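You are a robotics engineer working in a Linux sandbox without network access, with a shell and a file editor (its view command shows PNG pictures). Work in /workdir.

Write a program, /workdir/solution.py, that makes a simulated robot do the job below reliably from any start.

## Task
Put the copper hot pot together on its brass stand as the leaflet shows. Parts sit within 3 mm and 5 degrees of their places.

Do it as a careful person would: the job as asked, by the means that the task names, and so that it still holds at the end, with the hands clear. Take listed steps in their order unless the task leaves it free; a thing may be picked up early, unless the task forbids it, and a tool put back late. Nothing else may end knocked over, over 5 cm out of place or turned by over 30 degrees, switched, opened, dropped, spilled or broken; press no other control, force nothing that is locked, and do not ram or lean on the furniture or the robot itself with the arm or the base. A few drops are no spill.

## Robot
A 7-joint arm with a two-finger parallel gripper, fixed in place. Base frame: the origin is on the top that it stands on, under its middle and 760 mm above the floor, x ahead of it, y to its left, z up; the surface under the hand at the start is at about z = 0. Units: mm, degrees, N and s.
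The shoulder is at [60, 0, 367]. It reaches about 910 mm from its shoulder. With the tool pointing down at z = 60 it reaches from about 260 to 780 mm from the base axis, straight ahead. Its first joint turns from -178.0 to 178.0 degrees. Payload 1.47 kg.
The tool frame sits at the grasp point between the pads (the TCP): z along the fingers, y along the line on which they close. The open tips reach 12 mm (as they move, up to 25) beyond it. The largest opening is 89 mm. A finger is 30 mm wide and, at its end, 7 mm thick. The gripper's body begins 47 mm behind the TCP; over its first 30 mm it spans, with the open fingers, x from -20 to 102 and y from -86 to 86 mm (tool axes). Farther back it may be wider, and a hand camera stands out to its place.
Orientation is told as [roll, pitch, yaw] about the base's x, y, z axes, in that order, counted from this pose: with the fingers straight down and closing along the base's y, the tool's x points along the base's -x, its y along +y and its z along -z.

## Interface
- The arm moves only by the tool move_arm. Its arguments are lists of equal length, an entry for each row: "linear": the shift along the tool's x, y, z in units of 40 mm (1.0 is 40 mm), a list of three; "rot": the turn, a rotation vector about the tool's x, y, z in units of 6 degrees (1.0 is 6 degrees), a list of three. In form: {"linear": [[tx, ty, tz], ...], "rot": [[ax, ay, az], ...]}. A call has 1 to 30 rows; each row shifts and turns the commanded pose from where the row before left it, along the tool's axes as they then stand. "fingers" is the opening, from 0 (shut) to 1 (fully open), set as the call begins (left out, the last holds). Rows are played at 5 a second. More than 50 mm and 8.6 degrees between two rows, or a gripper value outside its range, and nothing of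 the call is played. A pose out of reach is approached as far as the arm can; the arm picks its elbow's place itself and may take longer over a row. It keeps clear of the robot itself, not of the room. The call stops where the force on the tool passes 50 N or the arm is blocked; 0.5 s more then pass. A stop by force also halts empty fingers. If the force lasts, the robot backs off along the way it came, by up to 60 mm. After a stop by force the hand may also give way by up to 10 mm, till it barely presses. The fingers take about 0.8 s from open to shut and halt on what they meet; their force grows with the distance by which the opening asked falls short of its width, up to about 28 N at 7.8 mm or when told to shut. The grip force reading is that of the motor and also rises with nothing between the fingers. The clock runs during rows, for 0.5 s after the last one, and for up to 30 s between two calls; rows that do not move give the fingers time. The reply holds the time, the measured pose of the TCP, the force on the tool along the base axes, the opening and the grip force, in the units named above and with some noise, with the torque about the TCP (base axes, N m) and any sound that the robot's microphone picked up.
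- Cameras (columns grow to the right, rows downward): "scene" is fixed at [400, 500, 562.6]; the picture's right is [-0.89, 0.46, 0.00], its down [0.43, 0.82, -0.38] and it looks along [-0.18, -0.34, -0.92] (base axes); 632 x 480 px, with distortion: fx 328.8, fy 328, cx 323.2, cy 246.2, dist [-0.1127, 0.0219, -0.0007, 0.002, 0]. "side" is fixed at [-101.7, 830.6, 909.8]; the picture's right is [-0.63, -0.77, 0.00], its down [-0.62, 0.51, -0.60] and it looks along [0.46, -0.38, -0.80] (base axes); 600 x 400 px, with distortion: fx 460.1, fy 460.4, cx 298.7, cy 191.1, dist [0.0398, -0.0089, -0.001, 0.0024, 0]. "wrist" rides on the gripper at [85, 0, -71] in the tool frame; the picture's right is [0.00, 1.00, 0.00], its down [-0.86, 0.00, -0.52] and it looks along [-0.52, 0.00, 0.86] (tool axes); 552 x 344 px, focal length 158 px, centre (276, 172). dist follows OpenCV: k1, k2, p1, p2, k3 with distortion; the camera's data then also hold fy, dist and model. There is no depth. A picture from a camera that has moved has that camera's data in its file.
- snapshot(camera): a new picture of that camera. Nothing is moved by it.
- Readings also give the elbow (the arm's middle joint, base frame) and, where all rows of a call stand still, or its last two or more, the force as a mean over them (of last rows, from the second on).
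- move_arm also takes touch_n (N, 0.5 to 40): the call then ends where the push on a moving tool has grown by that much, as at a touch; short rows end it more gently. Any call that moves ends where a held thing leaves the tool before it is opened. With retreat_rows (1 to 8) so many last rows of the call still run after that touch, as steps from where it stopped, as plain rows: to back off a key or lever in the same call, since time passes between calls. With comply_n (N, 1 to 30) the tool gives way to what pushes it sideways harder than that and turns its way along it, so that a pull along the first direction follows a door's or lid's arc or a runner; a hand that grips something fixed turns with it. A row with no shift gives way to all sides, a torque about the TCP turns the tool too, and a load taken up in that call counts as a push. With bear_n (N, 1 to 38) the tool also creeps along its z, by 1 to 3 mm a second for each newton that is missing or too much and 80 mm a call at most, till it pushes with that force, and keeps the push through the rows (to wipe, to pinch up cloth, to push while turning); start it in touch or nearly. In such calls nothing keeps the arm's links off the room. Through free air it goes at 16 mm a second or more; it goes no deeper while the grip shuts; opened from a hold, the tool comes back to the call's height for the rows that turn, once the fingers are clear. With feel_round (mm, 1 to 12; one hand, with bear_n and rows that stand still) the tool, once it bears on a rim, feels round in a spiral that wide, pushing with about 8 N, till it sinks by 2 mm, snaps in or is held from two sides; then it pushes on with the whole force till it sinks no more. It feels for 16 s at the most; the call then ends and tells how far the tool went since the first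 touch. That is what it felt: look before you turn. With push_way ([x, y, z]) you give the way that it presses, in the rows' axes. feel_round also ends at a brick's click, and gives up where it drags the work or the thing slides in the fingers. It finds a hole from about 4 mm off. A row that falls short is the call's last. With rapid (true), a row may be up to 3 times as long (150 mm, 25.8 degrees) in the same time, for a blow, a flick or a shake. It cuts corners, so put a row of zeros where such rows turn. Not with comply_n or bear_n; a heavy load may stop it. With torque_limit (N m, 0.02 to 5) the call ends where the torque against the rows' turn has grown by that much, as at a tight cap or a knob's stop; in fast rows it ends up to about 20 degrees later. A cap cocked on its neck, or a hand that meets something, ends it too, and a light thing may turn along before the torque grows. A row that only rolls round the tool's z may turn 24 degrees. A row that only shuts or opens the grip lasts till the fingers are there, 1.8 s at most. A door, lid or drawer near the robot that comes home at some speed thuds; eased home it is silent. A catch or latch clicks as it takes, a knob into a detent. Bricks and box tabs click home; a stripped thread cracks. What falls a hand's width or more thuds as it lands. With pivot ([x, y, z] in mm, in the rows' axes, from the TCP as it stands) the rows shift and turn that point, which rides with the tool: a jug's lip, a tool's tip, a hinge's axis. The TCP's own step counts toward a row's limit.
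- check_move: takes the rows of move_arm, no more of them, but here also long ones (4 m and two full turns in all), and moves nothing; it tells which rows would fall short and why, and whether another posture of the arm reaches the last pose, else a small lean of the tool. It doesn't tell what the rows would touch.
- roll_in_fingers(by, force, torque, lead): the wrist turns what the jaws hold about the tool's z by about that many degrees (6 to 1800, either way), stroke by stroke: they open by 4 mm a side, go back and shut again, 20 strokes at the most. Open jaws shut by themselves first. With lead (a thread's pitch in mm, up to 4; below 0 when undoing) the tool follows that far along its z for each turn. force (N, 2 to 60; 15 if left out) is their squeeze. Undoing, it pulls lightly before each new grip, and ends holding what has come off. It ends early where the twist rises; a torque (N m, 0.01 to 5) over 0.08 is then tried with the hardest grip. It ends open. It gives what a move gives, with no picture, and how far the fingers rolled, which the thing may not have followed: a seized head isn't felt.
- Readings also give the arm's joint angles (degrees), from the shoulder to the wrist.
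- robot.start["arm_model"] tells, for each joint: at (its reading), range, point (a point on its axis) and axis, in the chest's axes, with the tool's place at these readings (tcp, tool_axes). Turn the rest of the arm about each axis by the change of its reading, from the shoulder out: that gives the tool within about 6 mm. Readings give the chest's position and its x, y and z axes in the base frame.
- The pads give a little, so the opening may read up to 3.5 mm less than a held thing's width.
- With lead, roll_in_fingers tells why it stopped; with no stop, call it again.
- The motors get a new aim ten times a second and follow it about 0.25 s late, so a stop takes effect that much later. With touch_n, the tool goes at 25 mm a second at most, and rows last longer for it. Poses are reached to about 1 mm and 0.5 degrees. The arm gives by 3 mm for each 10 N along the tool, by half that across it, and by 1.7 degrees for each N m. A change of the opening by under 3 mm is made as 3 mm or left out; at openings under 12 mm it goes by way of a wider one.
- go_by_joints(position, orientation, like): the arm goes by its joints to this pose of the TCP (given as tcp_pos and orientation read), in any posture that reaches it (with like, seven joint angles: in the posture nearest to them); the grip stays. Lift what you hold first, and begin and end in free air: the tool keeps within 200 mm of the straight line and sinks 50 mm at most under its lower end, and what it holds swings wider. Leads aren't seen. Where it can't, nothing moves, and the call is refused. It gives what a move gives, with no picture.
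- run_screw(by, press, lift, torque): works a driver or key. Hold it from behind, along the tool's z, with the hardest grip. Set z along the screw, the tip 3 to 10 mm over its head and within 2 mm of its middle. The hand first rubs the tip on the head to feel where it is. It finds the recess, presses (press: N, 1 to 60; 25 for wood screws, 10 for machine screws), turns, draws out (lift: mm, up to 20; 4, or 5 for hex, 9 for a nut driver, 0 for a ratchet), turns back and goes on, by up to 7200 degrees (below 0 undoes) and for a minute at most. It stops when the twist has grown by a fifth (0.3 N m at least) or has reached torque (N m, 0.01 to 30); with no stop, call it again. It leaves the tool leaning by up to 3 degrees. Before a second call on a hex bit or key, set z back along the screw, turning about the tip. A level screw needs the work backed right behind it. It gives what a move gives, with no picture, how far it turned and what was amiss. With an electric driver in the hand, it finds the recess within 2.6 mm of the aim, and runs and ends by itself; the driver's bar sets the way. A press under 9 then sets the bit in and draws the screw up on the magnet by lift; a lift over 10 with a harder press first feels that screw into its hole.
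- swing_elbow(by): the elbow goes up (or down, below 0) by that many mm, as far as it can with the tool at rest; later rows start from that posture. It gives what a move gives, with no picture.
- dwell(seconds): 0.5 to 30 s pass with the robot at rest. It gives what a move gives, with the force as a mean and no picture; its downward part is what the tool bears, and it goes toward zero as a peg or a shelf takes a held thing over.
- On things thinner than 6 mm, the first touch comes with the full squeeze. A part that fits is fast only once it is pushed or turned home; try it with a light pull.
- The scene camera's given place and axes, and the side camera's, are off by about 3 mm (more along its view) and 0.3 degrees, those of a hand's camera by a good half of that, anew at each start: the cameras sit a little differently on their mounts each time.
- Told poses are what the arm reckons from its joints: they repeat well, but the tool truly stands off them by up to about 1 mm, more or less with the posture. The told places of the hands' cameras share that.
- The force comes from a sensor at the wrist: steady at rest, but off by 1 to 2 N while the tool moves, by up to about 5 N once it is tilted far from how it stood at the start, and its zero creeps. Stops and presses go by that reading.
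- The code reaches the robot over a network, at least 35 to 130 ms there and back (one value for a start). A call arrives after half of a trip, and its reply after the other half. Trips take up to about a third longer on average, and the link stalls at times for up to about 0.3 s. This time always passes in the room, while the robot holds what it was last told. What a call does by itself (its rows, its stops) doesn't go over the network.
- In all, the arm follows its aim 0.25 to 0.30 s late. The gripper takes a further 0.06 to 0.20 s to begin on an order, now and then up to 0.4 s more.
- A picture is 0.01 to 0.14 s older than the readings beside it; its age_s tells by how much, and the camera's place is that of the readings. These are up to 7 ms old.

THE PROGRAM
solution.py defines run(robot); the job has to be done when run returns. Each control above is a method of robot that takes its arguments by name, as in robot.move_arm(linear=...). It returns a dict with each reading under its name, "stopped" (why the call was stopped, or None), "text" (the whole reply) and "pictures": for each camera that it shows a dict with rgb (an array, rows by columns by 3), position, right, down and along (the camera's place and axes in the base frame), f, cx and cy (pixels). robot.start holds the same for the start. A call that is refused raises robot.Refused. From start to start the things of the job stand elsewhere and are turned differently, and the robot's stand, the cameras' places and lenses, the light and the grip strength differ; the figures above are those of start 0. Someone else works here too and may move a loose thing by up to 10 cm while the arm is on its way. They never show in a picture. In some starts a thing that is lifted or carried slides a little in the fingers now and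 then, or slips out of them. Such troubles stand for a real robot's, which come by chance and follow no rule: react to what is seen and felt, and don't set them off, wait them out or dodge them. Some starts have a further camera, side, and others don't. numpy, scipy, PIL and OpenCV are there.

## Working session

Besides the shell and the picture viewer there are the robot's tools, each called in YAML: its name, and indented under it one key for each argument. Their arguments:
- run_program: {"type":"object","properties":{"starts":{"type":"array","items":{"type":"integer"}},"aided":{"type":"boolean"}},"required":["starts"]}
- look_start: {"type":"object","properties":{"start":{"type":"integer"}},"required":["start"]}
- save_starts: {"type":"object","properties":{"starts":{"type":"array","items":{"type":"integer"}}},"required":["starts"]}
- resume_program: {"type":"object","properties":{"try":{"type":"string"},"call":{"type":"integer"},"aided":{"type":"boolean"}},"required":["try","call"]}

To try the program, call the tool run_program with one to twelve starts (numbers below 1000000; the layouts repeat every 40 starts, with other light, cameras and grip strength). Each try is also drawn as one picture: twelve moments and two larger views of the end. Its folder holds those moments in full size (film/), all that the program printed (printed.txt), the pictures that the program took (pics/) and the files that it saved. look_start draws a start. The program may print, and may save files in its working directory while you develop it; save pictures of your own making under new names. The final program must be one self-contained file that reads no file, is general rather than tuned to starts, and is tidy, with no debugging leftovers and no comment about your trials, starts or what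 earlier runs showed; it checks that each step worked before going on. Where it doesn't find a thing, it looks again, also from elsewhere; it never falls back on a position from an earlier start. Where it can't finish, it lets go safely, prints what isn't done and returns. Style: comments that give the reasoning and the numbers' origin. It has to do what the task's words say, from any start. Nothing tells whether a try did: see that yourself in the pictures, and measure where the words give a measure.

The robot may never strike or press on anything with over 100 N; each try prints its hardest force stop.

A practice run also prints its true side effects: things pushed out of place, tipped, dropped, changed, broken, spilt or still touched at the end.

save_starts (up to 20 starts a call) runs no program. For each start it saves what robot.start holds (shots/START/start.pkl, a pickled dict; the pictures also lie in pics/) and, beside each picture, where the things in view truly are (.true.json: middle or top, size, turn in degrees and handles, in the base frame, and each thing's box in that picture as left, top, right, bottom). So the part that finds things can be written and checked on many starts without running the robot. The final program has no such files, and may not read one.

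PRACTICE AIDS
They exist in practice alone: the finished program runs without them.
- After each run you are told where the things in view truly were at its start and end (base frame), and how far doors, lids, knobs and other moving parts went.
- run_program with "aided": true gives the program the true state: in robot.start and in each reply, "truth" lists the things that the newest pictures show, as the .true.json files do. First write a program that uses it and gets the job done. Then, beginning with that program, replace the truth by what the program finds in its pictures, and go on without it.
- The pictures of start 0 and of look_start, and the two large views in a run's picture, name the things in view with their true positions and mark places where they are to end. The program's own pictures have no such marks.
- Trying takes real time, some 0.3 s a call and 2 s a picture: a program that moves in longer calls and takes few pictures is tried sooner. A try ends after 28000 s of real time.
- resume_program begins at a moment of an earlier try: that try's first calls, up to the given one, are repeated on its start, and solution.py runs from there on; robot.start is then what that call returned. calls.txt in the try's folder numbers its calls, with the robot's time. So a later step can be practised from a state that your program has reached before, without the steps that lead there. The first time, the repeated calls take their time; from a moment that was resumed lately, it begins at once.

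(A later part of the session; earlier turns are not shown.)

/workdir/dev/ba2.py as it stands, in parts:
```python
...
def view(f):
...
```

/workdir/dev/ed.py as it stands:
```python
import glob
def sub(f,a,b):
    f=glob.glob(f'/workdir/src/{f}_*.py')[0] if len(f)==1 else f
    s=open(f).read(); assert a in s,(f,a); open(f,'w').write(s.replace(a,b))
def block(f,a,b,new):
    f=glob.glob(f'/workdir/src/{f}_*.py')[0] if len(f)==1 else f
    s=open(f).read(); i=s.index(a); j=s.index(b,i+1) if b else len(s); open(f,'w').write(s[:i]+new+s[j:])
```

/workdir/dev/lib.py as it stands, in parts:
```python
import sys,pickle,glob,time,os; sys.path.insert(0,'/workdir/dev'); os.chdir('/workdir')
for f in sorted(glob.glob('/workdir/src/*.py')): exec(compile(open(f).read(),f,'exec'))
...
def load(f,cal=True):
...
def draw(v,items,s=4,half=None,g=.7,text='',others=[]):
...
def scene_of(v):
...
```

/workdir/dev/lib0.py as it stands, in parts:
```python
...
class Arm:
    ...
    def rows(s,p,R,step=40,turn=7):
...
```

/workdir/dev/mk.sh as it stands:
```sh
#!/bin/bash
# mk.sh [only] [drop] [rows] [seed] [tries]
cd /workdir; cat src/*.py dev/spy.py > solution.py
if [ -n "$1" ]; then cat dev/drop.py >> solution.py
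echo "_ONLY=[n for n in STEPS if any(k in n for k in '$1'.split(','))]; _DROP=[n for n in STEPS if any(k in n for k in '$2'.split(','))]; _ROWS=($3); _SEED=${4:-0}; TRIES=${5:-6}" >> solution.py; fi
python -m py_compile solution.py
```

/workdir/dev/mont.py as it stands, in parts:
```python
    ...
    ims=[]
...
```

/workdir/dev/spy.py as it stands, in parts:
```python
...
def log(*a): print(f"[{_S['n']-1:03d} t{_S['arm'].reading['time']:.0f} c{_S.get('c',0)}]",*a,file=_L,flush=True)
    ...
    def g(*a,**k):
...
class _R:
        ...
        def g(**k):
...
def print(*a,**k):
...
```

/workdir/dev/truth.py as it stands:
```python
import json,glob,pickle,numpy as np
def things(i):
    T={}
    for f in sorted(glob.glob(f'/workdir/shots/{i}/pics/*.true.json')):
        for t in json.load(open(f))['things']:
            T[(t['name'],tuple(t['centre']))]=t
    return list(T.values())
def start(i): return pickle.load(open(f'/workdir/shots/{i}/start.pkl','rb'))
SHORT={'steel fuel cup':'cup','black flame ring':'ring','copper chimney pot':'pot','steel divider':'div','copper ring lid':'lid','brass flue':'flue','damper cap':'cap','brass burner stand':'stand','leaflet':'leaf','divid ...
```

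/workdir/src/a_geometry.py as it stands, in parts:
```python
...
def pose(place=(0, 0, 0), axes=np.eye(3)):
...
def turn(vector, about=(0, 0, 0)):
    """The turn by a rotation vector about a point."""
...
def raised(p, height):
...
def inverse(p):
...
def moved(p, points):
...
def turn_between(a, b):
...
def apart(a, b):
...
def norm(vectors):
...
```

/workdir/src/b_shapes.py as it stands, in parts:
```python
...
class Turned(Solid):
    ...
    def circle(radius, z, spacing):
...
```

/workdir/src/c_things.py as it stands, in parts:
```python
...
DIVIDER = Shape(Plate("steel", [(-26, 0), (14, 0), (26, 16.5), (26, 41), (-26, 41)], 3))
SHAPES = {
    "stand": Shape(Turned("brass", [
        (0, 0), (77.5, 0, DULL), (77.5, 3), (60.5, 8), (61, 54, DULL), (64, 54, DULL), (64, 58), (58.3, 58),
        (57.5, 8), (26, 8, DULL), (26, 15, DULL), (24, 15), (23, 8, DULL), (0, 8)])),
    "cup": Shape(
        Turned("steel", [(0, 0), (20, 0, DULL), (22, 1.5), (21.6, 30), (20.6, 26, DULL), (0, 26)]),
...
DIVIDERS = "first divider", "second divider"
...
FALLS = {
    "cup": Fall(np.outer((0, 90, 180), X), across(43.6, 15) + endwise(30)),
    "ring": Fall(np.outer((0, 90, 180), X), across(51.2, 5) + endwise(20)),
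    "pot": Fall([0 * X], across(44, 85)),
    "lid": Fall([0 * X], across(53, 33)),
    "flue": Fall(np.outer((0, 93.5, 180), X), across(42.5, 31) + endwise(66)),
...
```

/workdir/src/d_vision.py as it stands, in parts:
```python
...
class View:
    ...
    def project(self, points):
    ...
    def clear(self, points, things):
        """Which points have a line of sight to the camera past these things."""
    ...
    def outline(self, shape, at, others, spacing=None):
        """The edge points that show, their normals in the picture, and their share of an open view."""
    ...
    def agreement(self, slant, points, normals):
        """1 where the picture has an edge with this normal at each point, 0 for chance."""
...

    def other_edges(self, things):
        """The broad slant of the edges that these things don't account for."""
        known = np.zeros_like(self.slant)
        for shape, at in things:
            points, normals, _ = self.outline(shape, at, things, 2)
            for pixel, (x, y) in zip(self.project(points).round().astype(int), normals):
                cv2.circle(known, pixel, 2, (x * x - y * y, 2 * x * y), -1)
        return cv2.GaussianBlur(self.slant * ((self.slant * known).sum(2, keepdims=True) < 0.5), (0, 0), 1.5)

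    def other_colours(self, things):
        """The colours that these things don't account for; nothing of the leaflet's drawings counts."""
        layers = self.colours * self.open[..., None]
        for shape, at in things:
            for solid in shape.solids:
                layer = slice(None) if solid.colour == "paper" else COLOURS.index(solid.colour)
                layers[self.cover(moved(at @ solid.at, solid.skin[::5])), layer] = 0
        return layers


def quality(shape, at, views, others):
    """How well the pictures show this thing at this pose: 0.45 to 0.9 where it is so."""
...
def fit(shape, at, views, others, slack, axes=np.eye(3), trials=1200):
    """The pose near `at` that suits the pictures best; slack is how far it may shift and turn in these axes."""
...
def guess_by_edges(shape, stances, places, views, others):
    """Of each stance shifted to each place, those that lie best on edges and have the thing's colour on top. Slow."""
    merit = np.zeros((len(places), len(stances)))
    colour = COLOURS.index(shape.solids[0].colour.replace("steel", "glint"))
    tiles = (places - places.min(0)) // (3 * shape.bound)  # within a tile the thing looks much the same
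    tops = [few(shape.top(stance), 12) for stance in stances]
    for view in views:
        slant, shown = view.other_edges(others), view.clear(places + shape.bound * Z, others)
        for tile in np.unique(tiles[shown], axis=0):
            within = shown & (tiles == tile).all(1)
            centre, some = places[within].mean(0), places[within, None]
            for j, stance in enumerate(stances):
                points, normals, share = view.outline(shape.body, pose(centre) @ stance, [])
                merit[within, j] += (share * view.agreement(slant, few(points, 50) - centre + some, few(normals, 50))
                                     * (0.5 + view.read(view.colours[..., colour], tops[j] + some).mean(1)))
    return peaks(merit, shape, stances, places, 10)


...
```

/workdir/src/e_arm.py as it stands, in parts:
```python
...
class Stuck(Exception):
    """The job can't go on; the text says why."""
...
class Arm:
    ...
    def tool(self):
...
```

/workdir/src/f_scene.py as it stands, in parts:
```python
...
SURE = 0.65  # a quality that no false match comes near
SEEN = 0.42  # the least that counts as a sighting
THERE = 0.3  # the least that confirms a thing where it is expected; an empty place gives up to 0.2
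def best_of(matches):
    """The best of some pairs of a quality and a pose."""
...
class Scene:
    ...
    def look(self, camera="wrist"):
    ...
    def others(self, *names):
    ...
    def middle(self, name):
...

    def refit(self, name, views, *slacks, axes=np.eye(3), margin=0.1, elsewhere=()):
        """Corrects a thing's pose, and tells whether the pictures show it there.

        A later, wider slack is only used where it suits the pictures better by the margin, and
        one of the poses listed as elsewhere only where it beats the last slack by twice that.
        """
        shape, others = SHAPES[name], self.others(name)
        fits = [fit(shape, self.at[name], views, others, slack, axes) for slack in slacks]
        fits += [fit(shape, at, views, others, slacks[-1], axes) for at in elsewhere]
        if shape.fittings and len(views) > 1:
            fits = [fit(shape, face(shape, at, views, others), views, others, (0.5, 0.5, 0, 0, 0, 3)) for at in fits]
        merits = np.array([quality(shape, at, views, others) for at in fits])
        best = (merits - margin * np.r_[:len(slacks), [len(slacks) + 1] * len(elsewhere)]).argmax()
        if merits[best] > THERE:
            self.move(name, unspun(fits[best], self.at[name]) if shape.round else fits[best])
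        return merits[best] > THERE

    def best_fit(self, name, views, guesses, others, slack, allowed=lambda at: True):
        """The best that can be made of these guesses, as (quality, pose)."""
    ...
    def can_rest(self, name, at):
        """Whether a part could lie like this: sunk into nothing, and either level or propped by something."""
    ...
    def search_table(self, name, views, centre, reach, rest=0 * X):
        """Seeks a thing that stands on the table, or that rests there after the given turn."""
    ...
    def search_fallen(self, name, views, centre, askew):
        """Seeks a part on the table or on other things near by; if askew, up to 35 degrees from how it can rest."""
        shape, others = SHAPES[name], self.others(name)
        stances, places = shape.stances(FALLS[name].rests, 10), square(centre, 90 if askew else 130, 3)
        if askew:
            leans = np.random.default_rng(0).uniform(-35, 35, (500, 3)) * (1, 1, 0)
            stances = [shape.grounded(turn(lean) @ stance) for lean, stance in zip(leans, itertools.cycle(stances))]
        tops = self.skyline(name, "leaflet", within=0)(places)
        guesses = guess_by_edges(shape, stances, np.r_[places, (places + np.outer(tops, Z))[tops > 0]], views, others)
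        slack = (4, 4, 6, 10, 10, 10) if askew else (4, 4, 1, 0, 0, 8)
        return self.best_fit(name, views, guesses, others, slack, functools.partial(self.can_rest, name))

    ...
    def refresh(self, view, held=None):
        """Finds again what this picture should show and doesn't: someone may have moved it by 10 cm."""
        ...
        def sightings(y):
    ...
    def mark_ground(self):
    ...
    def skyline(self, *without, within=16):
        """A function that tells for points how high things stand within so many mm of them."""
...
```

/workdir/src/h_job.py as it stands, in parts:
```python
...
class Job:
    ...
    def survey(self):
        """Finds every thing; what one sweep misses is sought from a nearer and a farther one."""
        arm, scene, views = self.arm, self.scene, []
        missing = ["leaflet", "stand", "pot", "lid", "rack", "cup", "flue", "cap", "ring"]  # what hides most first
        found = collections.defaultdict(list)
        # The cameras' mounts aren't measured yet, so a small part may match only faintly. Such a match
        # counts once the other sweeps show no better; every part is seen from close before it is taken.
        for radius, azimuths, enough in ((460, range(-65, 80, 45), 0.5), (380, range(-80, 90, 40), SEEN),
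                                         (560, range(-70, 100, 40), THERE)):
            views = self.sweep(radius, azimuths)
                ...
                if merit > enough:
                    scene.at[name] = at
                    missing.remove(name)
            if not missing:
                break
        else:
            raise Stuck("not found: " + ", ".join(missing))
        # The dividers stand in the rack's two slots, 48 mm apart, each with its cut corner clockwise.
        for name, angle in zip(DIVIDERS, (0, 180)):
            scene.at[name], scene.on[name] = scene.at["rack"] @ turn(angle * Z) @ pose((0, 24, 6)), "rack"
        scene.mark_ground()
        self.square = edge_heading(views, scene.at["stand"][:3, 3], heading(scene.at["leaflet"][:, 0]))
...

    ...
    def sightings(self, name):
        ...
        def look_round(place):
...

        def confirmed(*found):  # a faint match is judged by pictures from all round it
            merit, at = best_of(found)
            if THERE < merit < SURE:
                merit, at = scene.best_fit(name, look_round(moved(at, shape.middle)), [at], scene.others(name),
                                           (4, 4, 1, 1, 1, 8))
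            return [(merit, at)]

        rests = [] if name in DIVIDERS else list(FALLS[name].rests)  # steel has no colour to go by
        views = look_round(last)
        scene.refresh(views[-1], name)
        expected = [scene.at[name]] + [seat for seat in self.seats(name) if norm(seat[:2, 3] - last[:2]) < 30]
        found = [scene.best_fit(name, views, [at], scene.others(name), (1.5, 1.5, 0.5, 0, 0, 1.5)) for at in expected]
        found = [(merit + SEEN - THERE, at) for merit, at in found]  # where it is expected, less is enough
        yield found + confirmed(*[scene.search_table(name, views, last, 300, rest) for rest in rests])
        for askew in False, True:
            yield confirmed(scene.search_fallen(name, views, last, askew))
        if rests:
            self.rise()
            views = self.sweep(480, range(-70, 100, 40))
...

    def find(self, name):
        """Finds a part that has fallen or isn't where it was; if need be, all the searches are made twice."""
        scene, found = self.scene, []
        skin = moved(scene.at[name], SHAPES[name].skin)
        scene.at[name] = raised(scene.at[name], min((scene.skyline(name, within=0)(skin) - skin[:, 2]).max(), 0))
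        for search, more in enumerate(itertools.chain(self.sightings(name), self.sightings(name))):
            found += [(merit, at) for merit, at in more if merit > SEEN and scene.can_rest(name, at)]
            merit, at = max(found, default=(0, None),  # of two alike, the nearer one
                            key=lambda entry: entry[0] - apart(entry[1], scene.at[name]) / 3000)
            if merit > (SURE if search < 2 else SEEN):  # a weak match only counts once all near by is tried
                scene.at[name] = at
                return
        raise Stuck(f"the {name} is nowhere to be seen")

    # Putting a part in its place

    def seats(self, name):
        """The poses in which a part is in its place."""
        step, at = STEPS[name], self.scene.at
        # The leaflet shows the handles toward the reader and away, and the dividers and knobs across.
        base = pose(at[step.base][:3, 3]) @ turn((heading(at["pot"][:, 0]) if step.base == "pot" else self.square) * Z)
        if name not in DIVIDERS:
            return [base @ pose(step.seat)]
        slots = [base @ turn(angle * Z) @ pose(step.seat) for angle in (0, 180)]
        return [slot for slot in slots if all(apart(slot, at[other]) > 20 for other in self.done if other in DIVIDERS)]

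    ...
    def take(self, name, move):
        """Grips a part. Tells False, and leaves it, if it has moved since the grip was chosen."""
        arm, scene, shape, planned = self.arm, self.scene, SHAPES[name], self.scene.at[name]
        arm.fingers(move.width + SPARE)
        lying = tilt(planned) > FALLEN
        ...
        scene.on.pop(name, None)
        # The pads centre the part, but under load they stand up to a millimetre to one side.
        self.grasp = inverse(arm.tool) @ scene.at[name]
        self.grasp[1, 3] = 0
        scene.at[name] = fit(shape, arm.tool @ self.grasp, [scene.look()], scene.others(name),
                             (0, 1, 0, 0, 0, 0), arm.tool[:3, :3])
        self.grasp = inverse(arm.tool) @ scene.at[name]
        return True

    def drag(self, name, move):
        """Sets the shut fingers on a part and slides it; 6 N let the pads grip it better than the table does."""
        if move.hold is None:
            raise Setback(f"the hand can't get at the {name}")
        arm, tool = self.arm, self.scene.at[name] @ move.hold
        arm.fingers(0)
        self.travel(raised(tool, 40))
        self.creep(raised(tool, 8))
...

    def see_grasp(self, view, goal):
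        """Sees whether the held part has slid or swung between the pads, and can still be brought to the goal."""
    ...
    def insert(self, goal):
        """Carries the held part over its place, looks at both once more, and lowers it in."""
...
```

```bash
cd /workdir && grep -E "move (first|second)|lower first" runs/031_start216/log.txt | cut -c1-150;  sed -n '/c261\]/,/CHECK second/p' runs/031_start216/log.txt | cut -c1-120; cat runs/0{2[6-9],31}*/log.txt | grep -oE "lower (first|second) divider -?[0-9]+" | awk '{print $4}' | sort -n | uniq -c | awk '{printf "%s:%s ",$2,$1}'; cat > dev/t11.py <<'E'
from lib import *
n='second divider'; A=[];B=[]
for i in 40,41,42,53:
    v=load(f'runs/031_start216/v_{i:03d}'); s,j=scene_of(v)
    A.append(draw(v,[(n,s.at[n])],s=2,half=90,others=s.others(n)))
s,j=scene_of(load('runs/031_start215/v_057')); at=s.at[n]; o=s.others(n)
for i in range(53,57):
    v=load(f'runs/031_start215/v_{i:03d}'); P,N,sh=v.outline(DIVIDER,at,o)
    B.append(draw(v,[(n,at)],s=4,half=45,others=o,text=f'{quality(DIVIDER,at,[v],o):.2f} share {sh:.2f} other {v.agreement(v.other_edges(o),P,N):.2f}'))
cv2.imwrite('/tmp/a.png',np.vstack([np.hstack(A),np.hstack(B)])[...,::-1])
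E
cd dev && python t11.py
```

```text
[029 t203 c94] move first divider 8.5 3 ('lean 0', [-79.0, 45.0], '[ 401.4 -397.2   62.2] yaw -94.7 tilt 0.0')
[034 t249 c111] lower first divider 29.9 [-0.3, -0.4, -0.5] True gap 2.7 off [0.6 0.9]
[034 t257 c114] lower first divider 0.2 [-0.9, -0.7, 0.2] True gap 2.7 off [-0.4  0.2]
[036 t270 c121] move second divider 23.5 3 ('lean 0', [100.0, -126.0], '[ 409.1 -297.7   62. ] yaw 85.9 tilt 0.0')
[048 t506 c238] move second divider 14.0 3 ('lean 0', [59.0, -127.0], '[ 408.  -298.1   62.3] yaw 86.1 tilt 0.0')
[053 t557 c261] lower second divider 41.3 [0.2, 2.7, -0.9] True gap 2.7 off [ 0.1 -0. ]
[053 t561 c264] lower second divider 37.6 [0.2, 2.6, 0.1] True gap 2.7 off [-0.6  2.1]
[053 t564 c267] lower second divider 41.0 [-0.3, 1.6, -0.8] True gap 2.7 off [0.3 2.1]
[053 t568 c270] lower second divider 37.8 [-0.4, 1.0, 0.4] True gap 2.7 off [0.  0.2]
[053 t577 c274] lower second divider 47.9 [-0.7, -0.5, 0.7] True gap 2.7 off [-0.8  0.7]
[053 t583 c277] lower second divider 47.8 [-0.7, -0.1, 0.7] True gap 2.7 off [-0.9  0.4]
[053 t593 c280] felt [-1.1 -0.7 46.5] 179.70000000000434
[053 t603 c283] lower second divider 0.0 [-0.5, 0.0, 0.3] True gap 2.7 off [0.2 0.2]
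[055 t621 c290] refit pot True [0.81] [ 1.1  0.1 -0. ] [ 0.   0.  -0.2]
[055 t621 c290] refit second divider True [0.45] [ 0.1 -0.6  0. ] [0. 0. 0.]
[055 t621 c290] CHECK second divider True [ 0.1 -0.6  0. ] [0. 0. 0.]  86.0
-1:1 -0:12 0:37 1:8 2:2 4:3 5:4 6:1 7:3 9:1 10:1 13:1 24:1 25:1 26:3 28:6 29:1 30:5 31:4 32:2 34:1 35:1 37:14 38:13 39:2 40:4 41:11 47:5 48:4 49:4 51:1 52:1 54:1 55:1 57:1 
```

View /tmp/a.png

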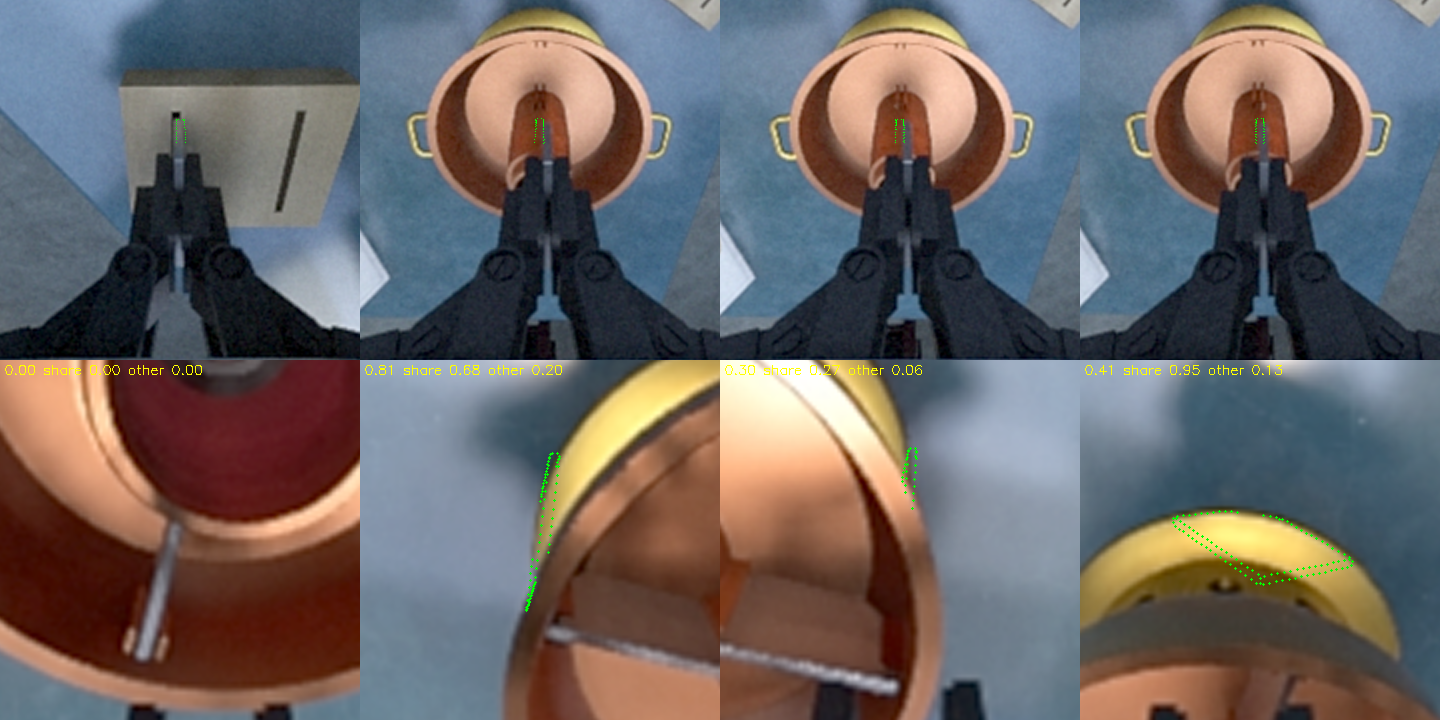

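```bash
cd /workdir && cat > dev/t18.py <<'E'
from lib import *
import re
ims=[]; rows=[]
for f in sorted(glob.glob('runs/02[789]*/v_*_insert.pkl')+glob.glob('runs/031*/v_*_insert.pkl')):
    if pickle.load(open(f,'rb'))['held'] not in DIVIDERS: continue
    v=load(f[:-4]); s,j=scene_of(v); n=j.held; g=j.grasp.copy(); y0=g[1,3]; g[1,3]=0
    at=fit(DIVIDER,v.tool@g,[v],s.others(n),(0,1,0,0,0,0),v.tool[:3,:3]); y=(inverse(v.tool)@at)[1,3]
    L=[float(re.search(r'divider (\S+)',l)[1]) for l in open(os.path.dirname(f)+'/log.txt') if l[1:4]==f.split('v_')[1][:3] and ' lower ' in l]
    rows.append((round(float(y-y0),1),round(float(y0),1),round(float(y),1),round(L[0]) if L else -1,len(L)))
    ims.append((abs(y),draw(v,[(n,at)],s=4,half=20,text=f'{y:.1f}')))
print(*[f'{a},{b},{c}:{d}x{e}' for a,b,c,d,e in sorted(rows)],sep='  ')
ims=[i for _,i in sorted(ims,key=lambda e:-e[0])][:18]
cv2.imwrite('/tmp/a.png',np.vstack([np.hstack(ims[i:i+9]) for i in (0,9)])[...,::-1])
E
cd dev && python t18.py
```

```text
-1.8,1.0,-0.8:4x1  -1.7,0.9,-0.9:7x1  -1.5,0.6,-0.9:1x1  -1.3,0.5,-0.8:0x1  -1.2,0.5,-0.7:0x1  -1.1,0.8,-0.3:7x1  -1.0,0.3,-0.7:14x1  -1.0,0.4,-0.6:0x1  -1.0,0.8,-0.2:39x11  -0.9,0.8,-0.1:7x1  -0.9,1.1,0.3:1x1  -0.8,0.1,-0.7:1x1  -0.7,-0.0,-0.8:6x1  -0.7,0.3,-0.4:1x1  -0.7,0.3,-0.4:5x1  -0.6,-0.1,-0.7:7x1  -0.6,-0.0,-0.6:1x1  -0.5,-0.3,-0.7:30x2  -0.5,0.0,-0.4:26x8  -0.5,0.4,-0.1:0x1  -0.5,0.5,-0.0:30x8  -0.5,0.7,0.1:1x1  -0.4,-0.3,-0.7:0x1  -0.3,0.4,0.1:1x1  -0.3,0.4,0.2:0x1  -0.2,0.4,0.1:0x1  -0.2,0.5,0.3:1x1  -0.2,0.9,0.7:0x1  -0.1,-0.9,-1.0:0x1  -0.1,-0.4,-0.5:0x1  -0.1,-0.3,-0.4:0x1  -0.1,-0.3,-0.4:28x2  -0.1,0.4,0.3:0x1  -0.0,0.4,0.4:0x1  0.0,0.7,0.8:0x1  -0.0,1.0,1.0:1x1  0.1,-0.5,-0.4:0x1  0.1,-0.4,-0.3:47x8  0.1,0.6,0.6:1x1  0.1,0.8,0.9:0x1  0.2,-0.9,-0.6:0x1  0.2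,-0.4,-0.2:5x1  0.2,-0.3,-0.0:41x8  0.2,-0.2,-0.0:0x1  0.2,0.1,0.3:58x4  0.3,-0.3,-0.0:1x1  0.3,-0.0,0.3:32x6  0.3,0.0,0.4:0x1  0.3,0.6,0.8:1x1  0.4,-0.5,-0.2:0x1  0.4,-0.2,0.2:1x1  0.5,-1.1,-0.6:1x1  0.5,-0.1,0.4:6x1  0.5,0.2,0.7:0x1  0.6,-0.6,-0.0:3x1  0.6,-0.2,0.4:0x1  0.8,-0.6,0.2:0x1  0.8,-0.5,0.3:5x1  0.9,-0.7,0.2:42x9  0.9,-0.4,0.5:0x1  0.9,0.2,1.1:0x1  1.0,-0.4,0.6:0x1  1.1,-0.4,0.7:1x1  1.3,-1.1,0.2:36x2  1.3,-1.0,0.3:38x2  1.5,-1.0,0.5:39x2  1.9,-1.1,0.8:0x1  2.2,0.6,2.8:39x3  2.4,-2.1,0.3:38x12  2.4,-2.1,0.3:38x13
```

View /tmp/a.png

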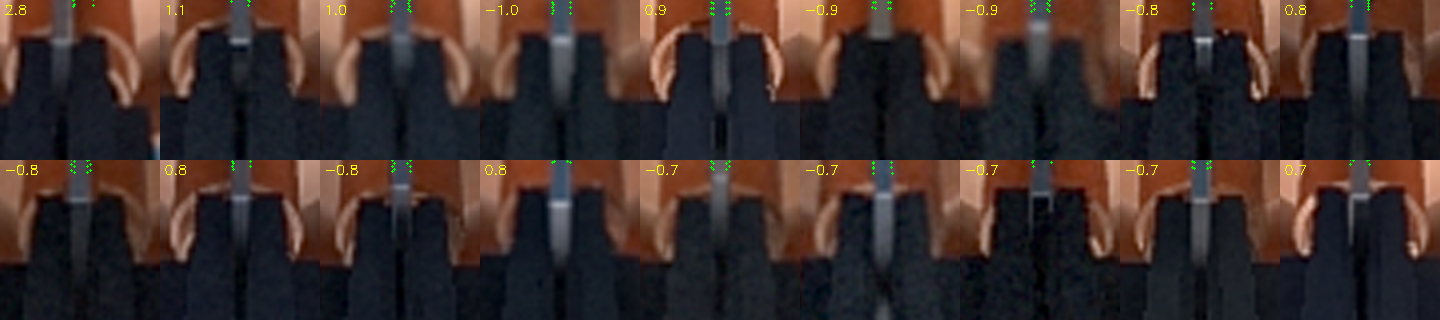

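```bash
cd /workdir && cat > /tmp/e.py <<'E'
import sys; sys.path.insert(0,'/workdir/dev')
from ed import *
block('h','''        # The pads centre the part, but''','''    def drag(''','''        self.grasp = inverse(arm.tool) @ scene.at[name]
        self.see_offset(scene.look())
        return True

    def see_offset(self, view):
        """The pads centre a part, but under load they stand about a millimetre to one side."""
        name, shape, tool = self.held, SHAPES[self.held], self.arm.tool
        self.grasp[1, 3] -= moved(self.grasp, shape.middle)[1]
        at = fit(shape, tool @ self.grasp, [view], self.scene.others(name), (0, 1, 0, 0, 0, 0), tool[:3, :3])
        if apart(at, tool @ self.grasp) < 1.5:  # any farther, and it is some other edge that was matched
            self.grasp = inverse(tool) @ at
        self.scene.at[name] = tool @ self.grasp

''')
sub('h','''        arm, scene, shape, planned = self.arm, self.scene, SHAPES[name], self.scene.at[name]
''','''        arm, scene, planned = self.arm, self.scene, self.scene.at[name]
''')
sub('h','''            if name not in DIVIDERS:
                self.see_grasp(view, goal)
''','''            if name in DIVIDERS:  # seen edge on, it shows nothing more
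                self.see_offset(view)
            else:
                self.see_grasp(view, goal)
''')
block('d','    def other_edges(','    def other_colours(','''    def without(self, things):
        """This view with only the edges that these things don't account for."""
        known, rest = np.zeros_like(self.slant), copy.copy(self)
        for shape, at in things:
            points, normals, _ = self.outline(shape, at, things, 2)
            for pixel, (x, y) in zip(self.project(points).round().astype(int), normals):
                cv2.circle(known, pixel, 2, (x * x - y * y, 2 * x * y), -1)
        rest.slant = self.slant * ((self.slant * known).sum(2, keepdims=True) < 0.5)
        rest.broad_slant = cv2.GaussianBlur(rest.slant, (0, 0), 1.5)
        return rest

''')
sub('d','''        slant, shown = view.other_edges(others), view.clear(''','''        slant, shown = view.broad_slant, view.clear(''')
sub('f','''        stances, places = shape.stances(FALLS[name].rests, 10)''','''        views = [view.without(others) for view in views]
        stances, places = shape.stances(FALLS[name].rests, 10)''')
sub('f','''    def refit(self''','''    def slots(self):
        """A divider's poses in the rack's slots, which are 48 mm apart; first those with the cut corner clockwise."""
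        return [self.at["rack"] @ turn(angle * Z) @ pose((0, y, 6)) for y in (24, -24) for angle in (0, 180)]

    def refit(self''')
block('h','''        # The dividers stand in the rack's two slots''','''        scene.mark_ground()''','''        for name, slot in zip(DIVIDERS, scene.slots()):
            scene.at[name], scene.on[name] = slot, "rack"
''')
block('h','''        def confirmed(''','''        for askew in False''','''        def confirmed(*found):  # a faint match is judged by pictures from all round it
            merit, at = best_of(found)
            if THERE < merit < SURE:
                close = [view.without(scene.others(name)) for view in look_round(moved(at, shape.middle))]
                merit, at = scene.best_fit(name, close, [at], scene.others(name), (4, 4, 1, 1, 1, 8))
            return [(merit, at)] if merit and scene.can_rest(name, at) else []

        rests = [] if name in DIVIDERS else list(FALLS[name].rests)  # steel has no colour to go by
        views = look_round(last)
        scene.refresh(views[-1], name)
        # It may have come straight down: as it was, or into its place, or back into the rack.
        nests = self.seats(name) + (self.free_slots(name) if name in DIVIDERS else [])
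        expected = [at for at in nests if norm(at[:2, 3] - last[:2]) < 40]
        expected += [scene.at[name]] if scene.can_rest(name, scene.at[name]) else []
        found = [scene.best_fit(name, views, [at], scene.others(name), (1.5, 1.5, 0.5, 0, 0, 1.5)) for at in expected]
        yield [(merit + SEEN - THERE, at) for merit, at in found] + confirmed(  # where it is expected, less is enough
            *[scene.search_table(name, views, last, 300, rest) for rest in rests])
''')
sub('h','''        nests = self.seats(name) + (self.free_slots(name) if name in DIVIDERS else [])
''','''        nests = self.seats(name) + scene.free_slots(name)
''')
sub('f','''    def slots(self):
        """A divider's poses in the rack's slots, which are 48 mm apart; first those with the cut corner clockwise."""
        return [self.at["rack"] @ turn(angle * Z) @ pose((0, y, 6)) for y in (24, -24) for angle in (0, 180)]
''','''    def free_slots(self, name):
        """A divider's poses in the rack's slots, which are 48 mm apart; first with the cut corner clockwise."""
        slots = [self.at["rack"] @ turn(angle * Z) @ pose((0, y, 6)) for y in (24, -24) for angle in (0, 180)]
        taken = [at for shape, at in self.others(name) if shape is DIVIDER]
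        return [slot for slot in slots if name in DIVIDERS and all(apart(slot, at) > 20 for at in taken)]
''')
sub('h','''        for name, slot in zip(DIVIDERS, scene.slots()):
            scene.at[name], scene.on[name] = slot, "rack"
''','''        for name in DIVIDERS:  # too thin to see from here; they are looked at before they are taken
            scene.at[name], scene.on[name] = scene.free_slots(name)[0], "rack"
''')
sub('h',''' if merit > SEEN and scene.can_rest(name, at)]''',''' if merit > SEEN]''')
sub('h','''                scene.at[name] = at
                return
        raise Stuck(f"the {name} is nowhere''','''                scene.at[name] = at
                scene.on.pop(name, None)
                if any(apart(at, slot) < 6 for slot in scene.free_slots(name)):
                    scene.on[name] = "rack"
                return
        raise Stuck(f"the {name} is nowhere''')
E
python /tmp/e.py; grep -n other_edges src/*.py; awk 'length>120' src/*.py; cat > dev/t19.py <<'E'
from lib import *
import re
# quality of every recorded find, with and without the known things' edges
for L in sorted(glob.glob('runs/02[5-9]*/log.txt')+glob.glob('runs/031*/log.txt')):
    seen=set(); out=[]
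    for l in open(L):
        m=re.match(r'\[(\d+) .*FIND ([a-z ]+) \[(.*?)\].*?tilt (\S+)',l)
        if not m: continue
        i=int(m[1]); R=L[:-7]; n=m[2]; key=(n,tuple(np.round(np.array(m[3].split(),float)/20)))
        if key in seen or not glob.glob(R+f'v_{i+1:03d}*') or not glob.glob(R+f'v_{i:03d}_look*'): continue
        seen.add(key); s,j=scene_of(load(R+f'v_{i+1:03d}')); V=[load(R+f'v_{k:03d}') for k in range(i-3,i+1)]; o=s.others(n)
        a,b=quality(SHAPES[n],s.at[n],V,o),quality(SHAPES[n],s.at[n],[v.without(o) for v in V],o)
        if a-b>.03 or b<.5: out.append(f'{n[-7:]} t{float(m[4]):.0f} z{s.at[n][2,3]:.0f} {a:.2f}>{b:.2f}')
    if out: print(R[5:],*out,sep='; ')
n='second divider'; V=[load(f'runs/031_start215/v_{k:03d}') for k in range(41,45)]; s,j=scene_of(V[-1])
for at in s.free_slots(n): print(norm(at[:2,3]-s.middle(n)[:2]),s.best_fit(n,V,[at],s.others(n),(1.5,1.5,.5,0,0,1.5))[0])
E
cd dev; python t19.py
```

```text
026_start30/; cup t180 z29 0.03>0.03; cup t180 z29 -0.07>-0.07; cup t180 z29 -0.01>-0.01; cup t180 z29 0.02>0.02; ring t0 z0 -0.04>-0.04
026_start32/; ring t92 z33 0.05>0.04; ring t90 z33 0.02>-0.01; pot t0 z-0 0.78>0.74; flue t0 z0 -0.03>-0.01
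026_start33/; cup t180 z29 0.04>0.04; cup t180 z29 0.01>0.01; cup t180 z29 0.02>0.02; cup t180 z29 0.01>0.01; cup t180 z29 0.02>0.02; cup t180 z29 0.04>0.04; cup t180 z29 -0.01>-0.01; pot t0 z5 0.66>0.62
026_start36/; cup t180 z28 0.42>0.41; ring t180 z20 -0.04>-0.04; ring t180 z20 -0.00>-0.00; ring t180 z20 -0.00>-0.00; ring t180 z20 -0.00>-0.00
028_start44/; cup t180 z39 0.48>0.15; cup t90 z21 0.45>0.45; cup t90 z22 0.47>0.47; cup t94 z22 0.45>0.45
028_start45/; cap t0 z18 0.81>0.74
028_start79/; cap t124 z23 -0.00>-0.00; cap t124 z23 -0.00>-0.00
029_start106/; divider t90 z2 0.83>0.74
031_start215/; divider t54 z11 0.57>0.10; divider t54 z12 0.71>0.26; divider t54 z12 0.09>-0.02; divider t84 z28 0.45>0.04; divider t96 z30 0.54>0.12
24.69975370248362 0.2345440659235465
24.249346136054623 0.5708242308760844
24.249346136054623 0.579746199253927
24.69975370248362 0.24318128059469715
```

```bash
cd /workdir && cat > /tmp/e.py <<'E'
import sys; sys.path.insert(0,'/workdir/dev')
from ed import *
sub('h','''        nests = self.seats(name) + scene.free_slots(name)
        expected = [at for at in nests if norm(at[:2, 3] - last[:2]) < 40]
''','''        # A slot hides a divider's cut corner, so it is taken to be the same way round as it fell.
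        slots = [slot for slot in scene.free_slots(name) if norm(turn_between(slot, scene.at[name])) < 90]
        expected = [at for at in self.seats(name) + slots if norm(at[:2, 3] - last[:2]) < 40]
''')
block('h','    def find(','    # Putting a part in','''    def find(self, name):
        """Finds a part that has fallen or isn't where it was."""
        scene, found = self.scene, []
        skin = moved(scene.at[name], SHAPES[name].skin)
        scene.at[name] = raised(scene.at[name], min((scene.skyline(name, within=0)(skin) - skin[:, 2]).max(), 0))
        for enough in SEEN, (SEEN + THERE) / 2:  # the second round asks less, as steel may mirror the table
            for search, more in enumerate(self.sightings(name)):
                found += more
                merit, at = max([match for match in found if match[0] > enough], default=(0, None),
                                key=lambda match: match[0] - apart(match[1], scene.at[name]) / 3000)  # near ones first
                if merit > (SURE if search < 2 else enough):  # a weak match only counts once all near by is tried
                    scene.at[name] = at
                    scene.on.pop(name, None)
                    if any(apart(at, slot) < 6 for slot in scene.free_slots(name)):
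                        scene.on[name] = "rack"
                    return
        raise Stuck(f"the {name} is nowhere to be seen")

''')
E
python /tmp/e.py; awk 'length>120' src/*.py; dev/mk.sh
```

```text
(no output)
```

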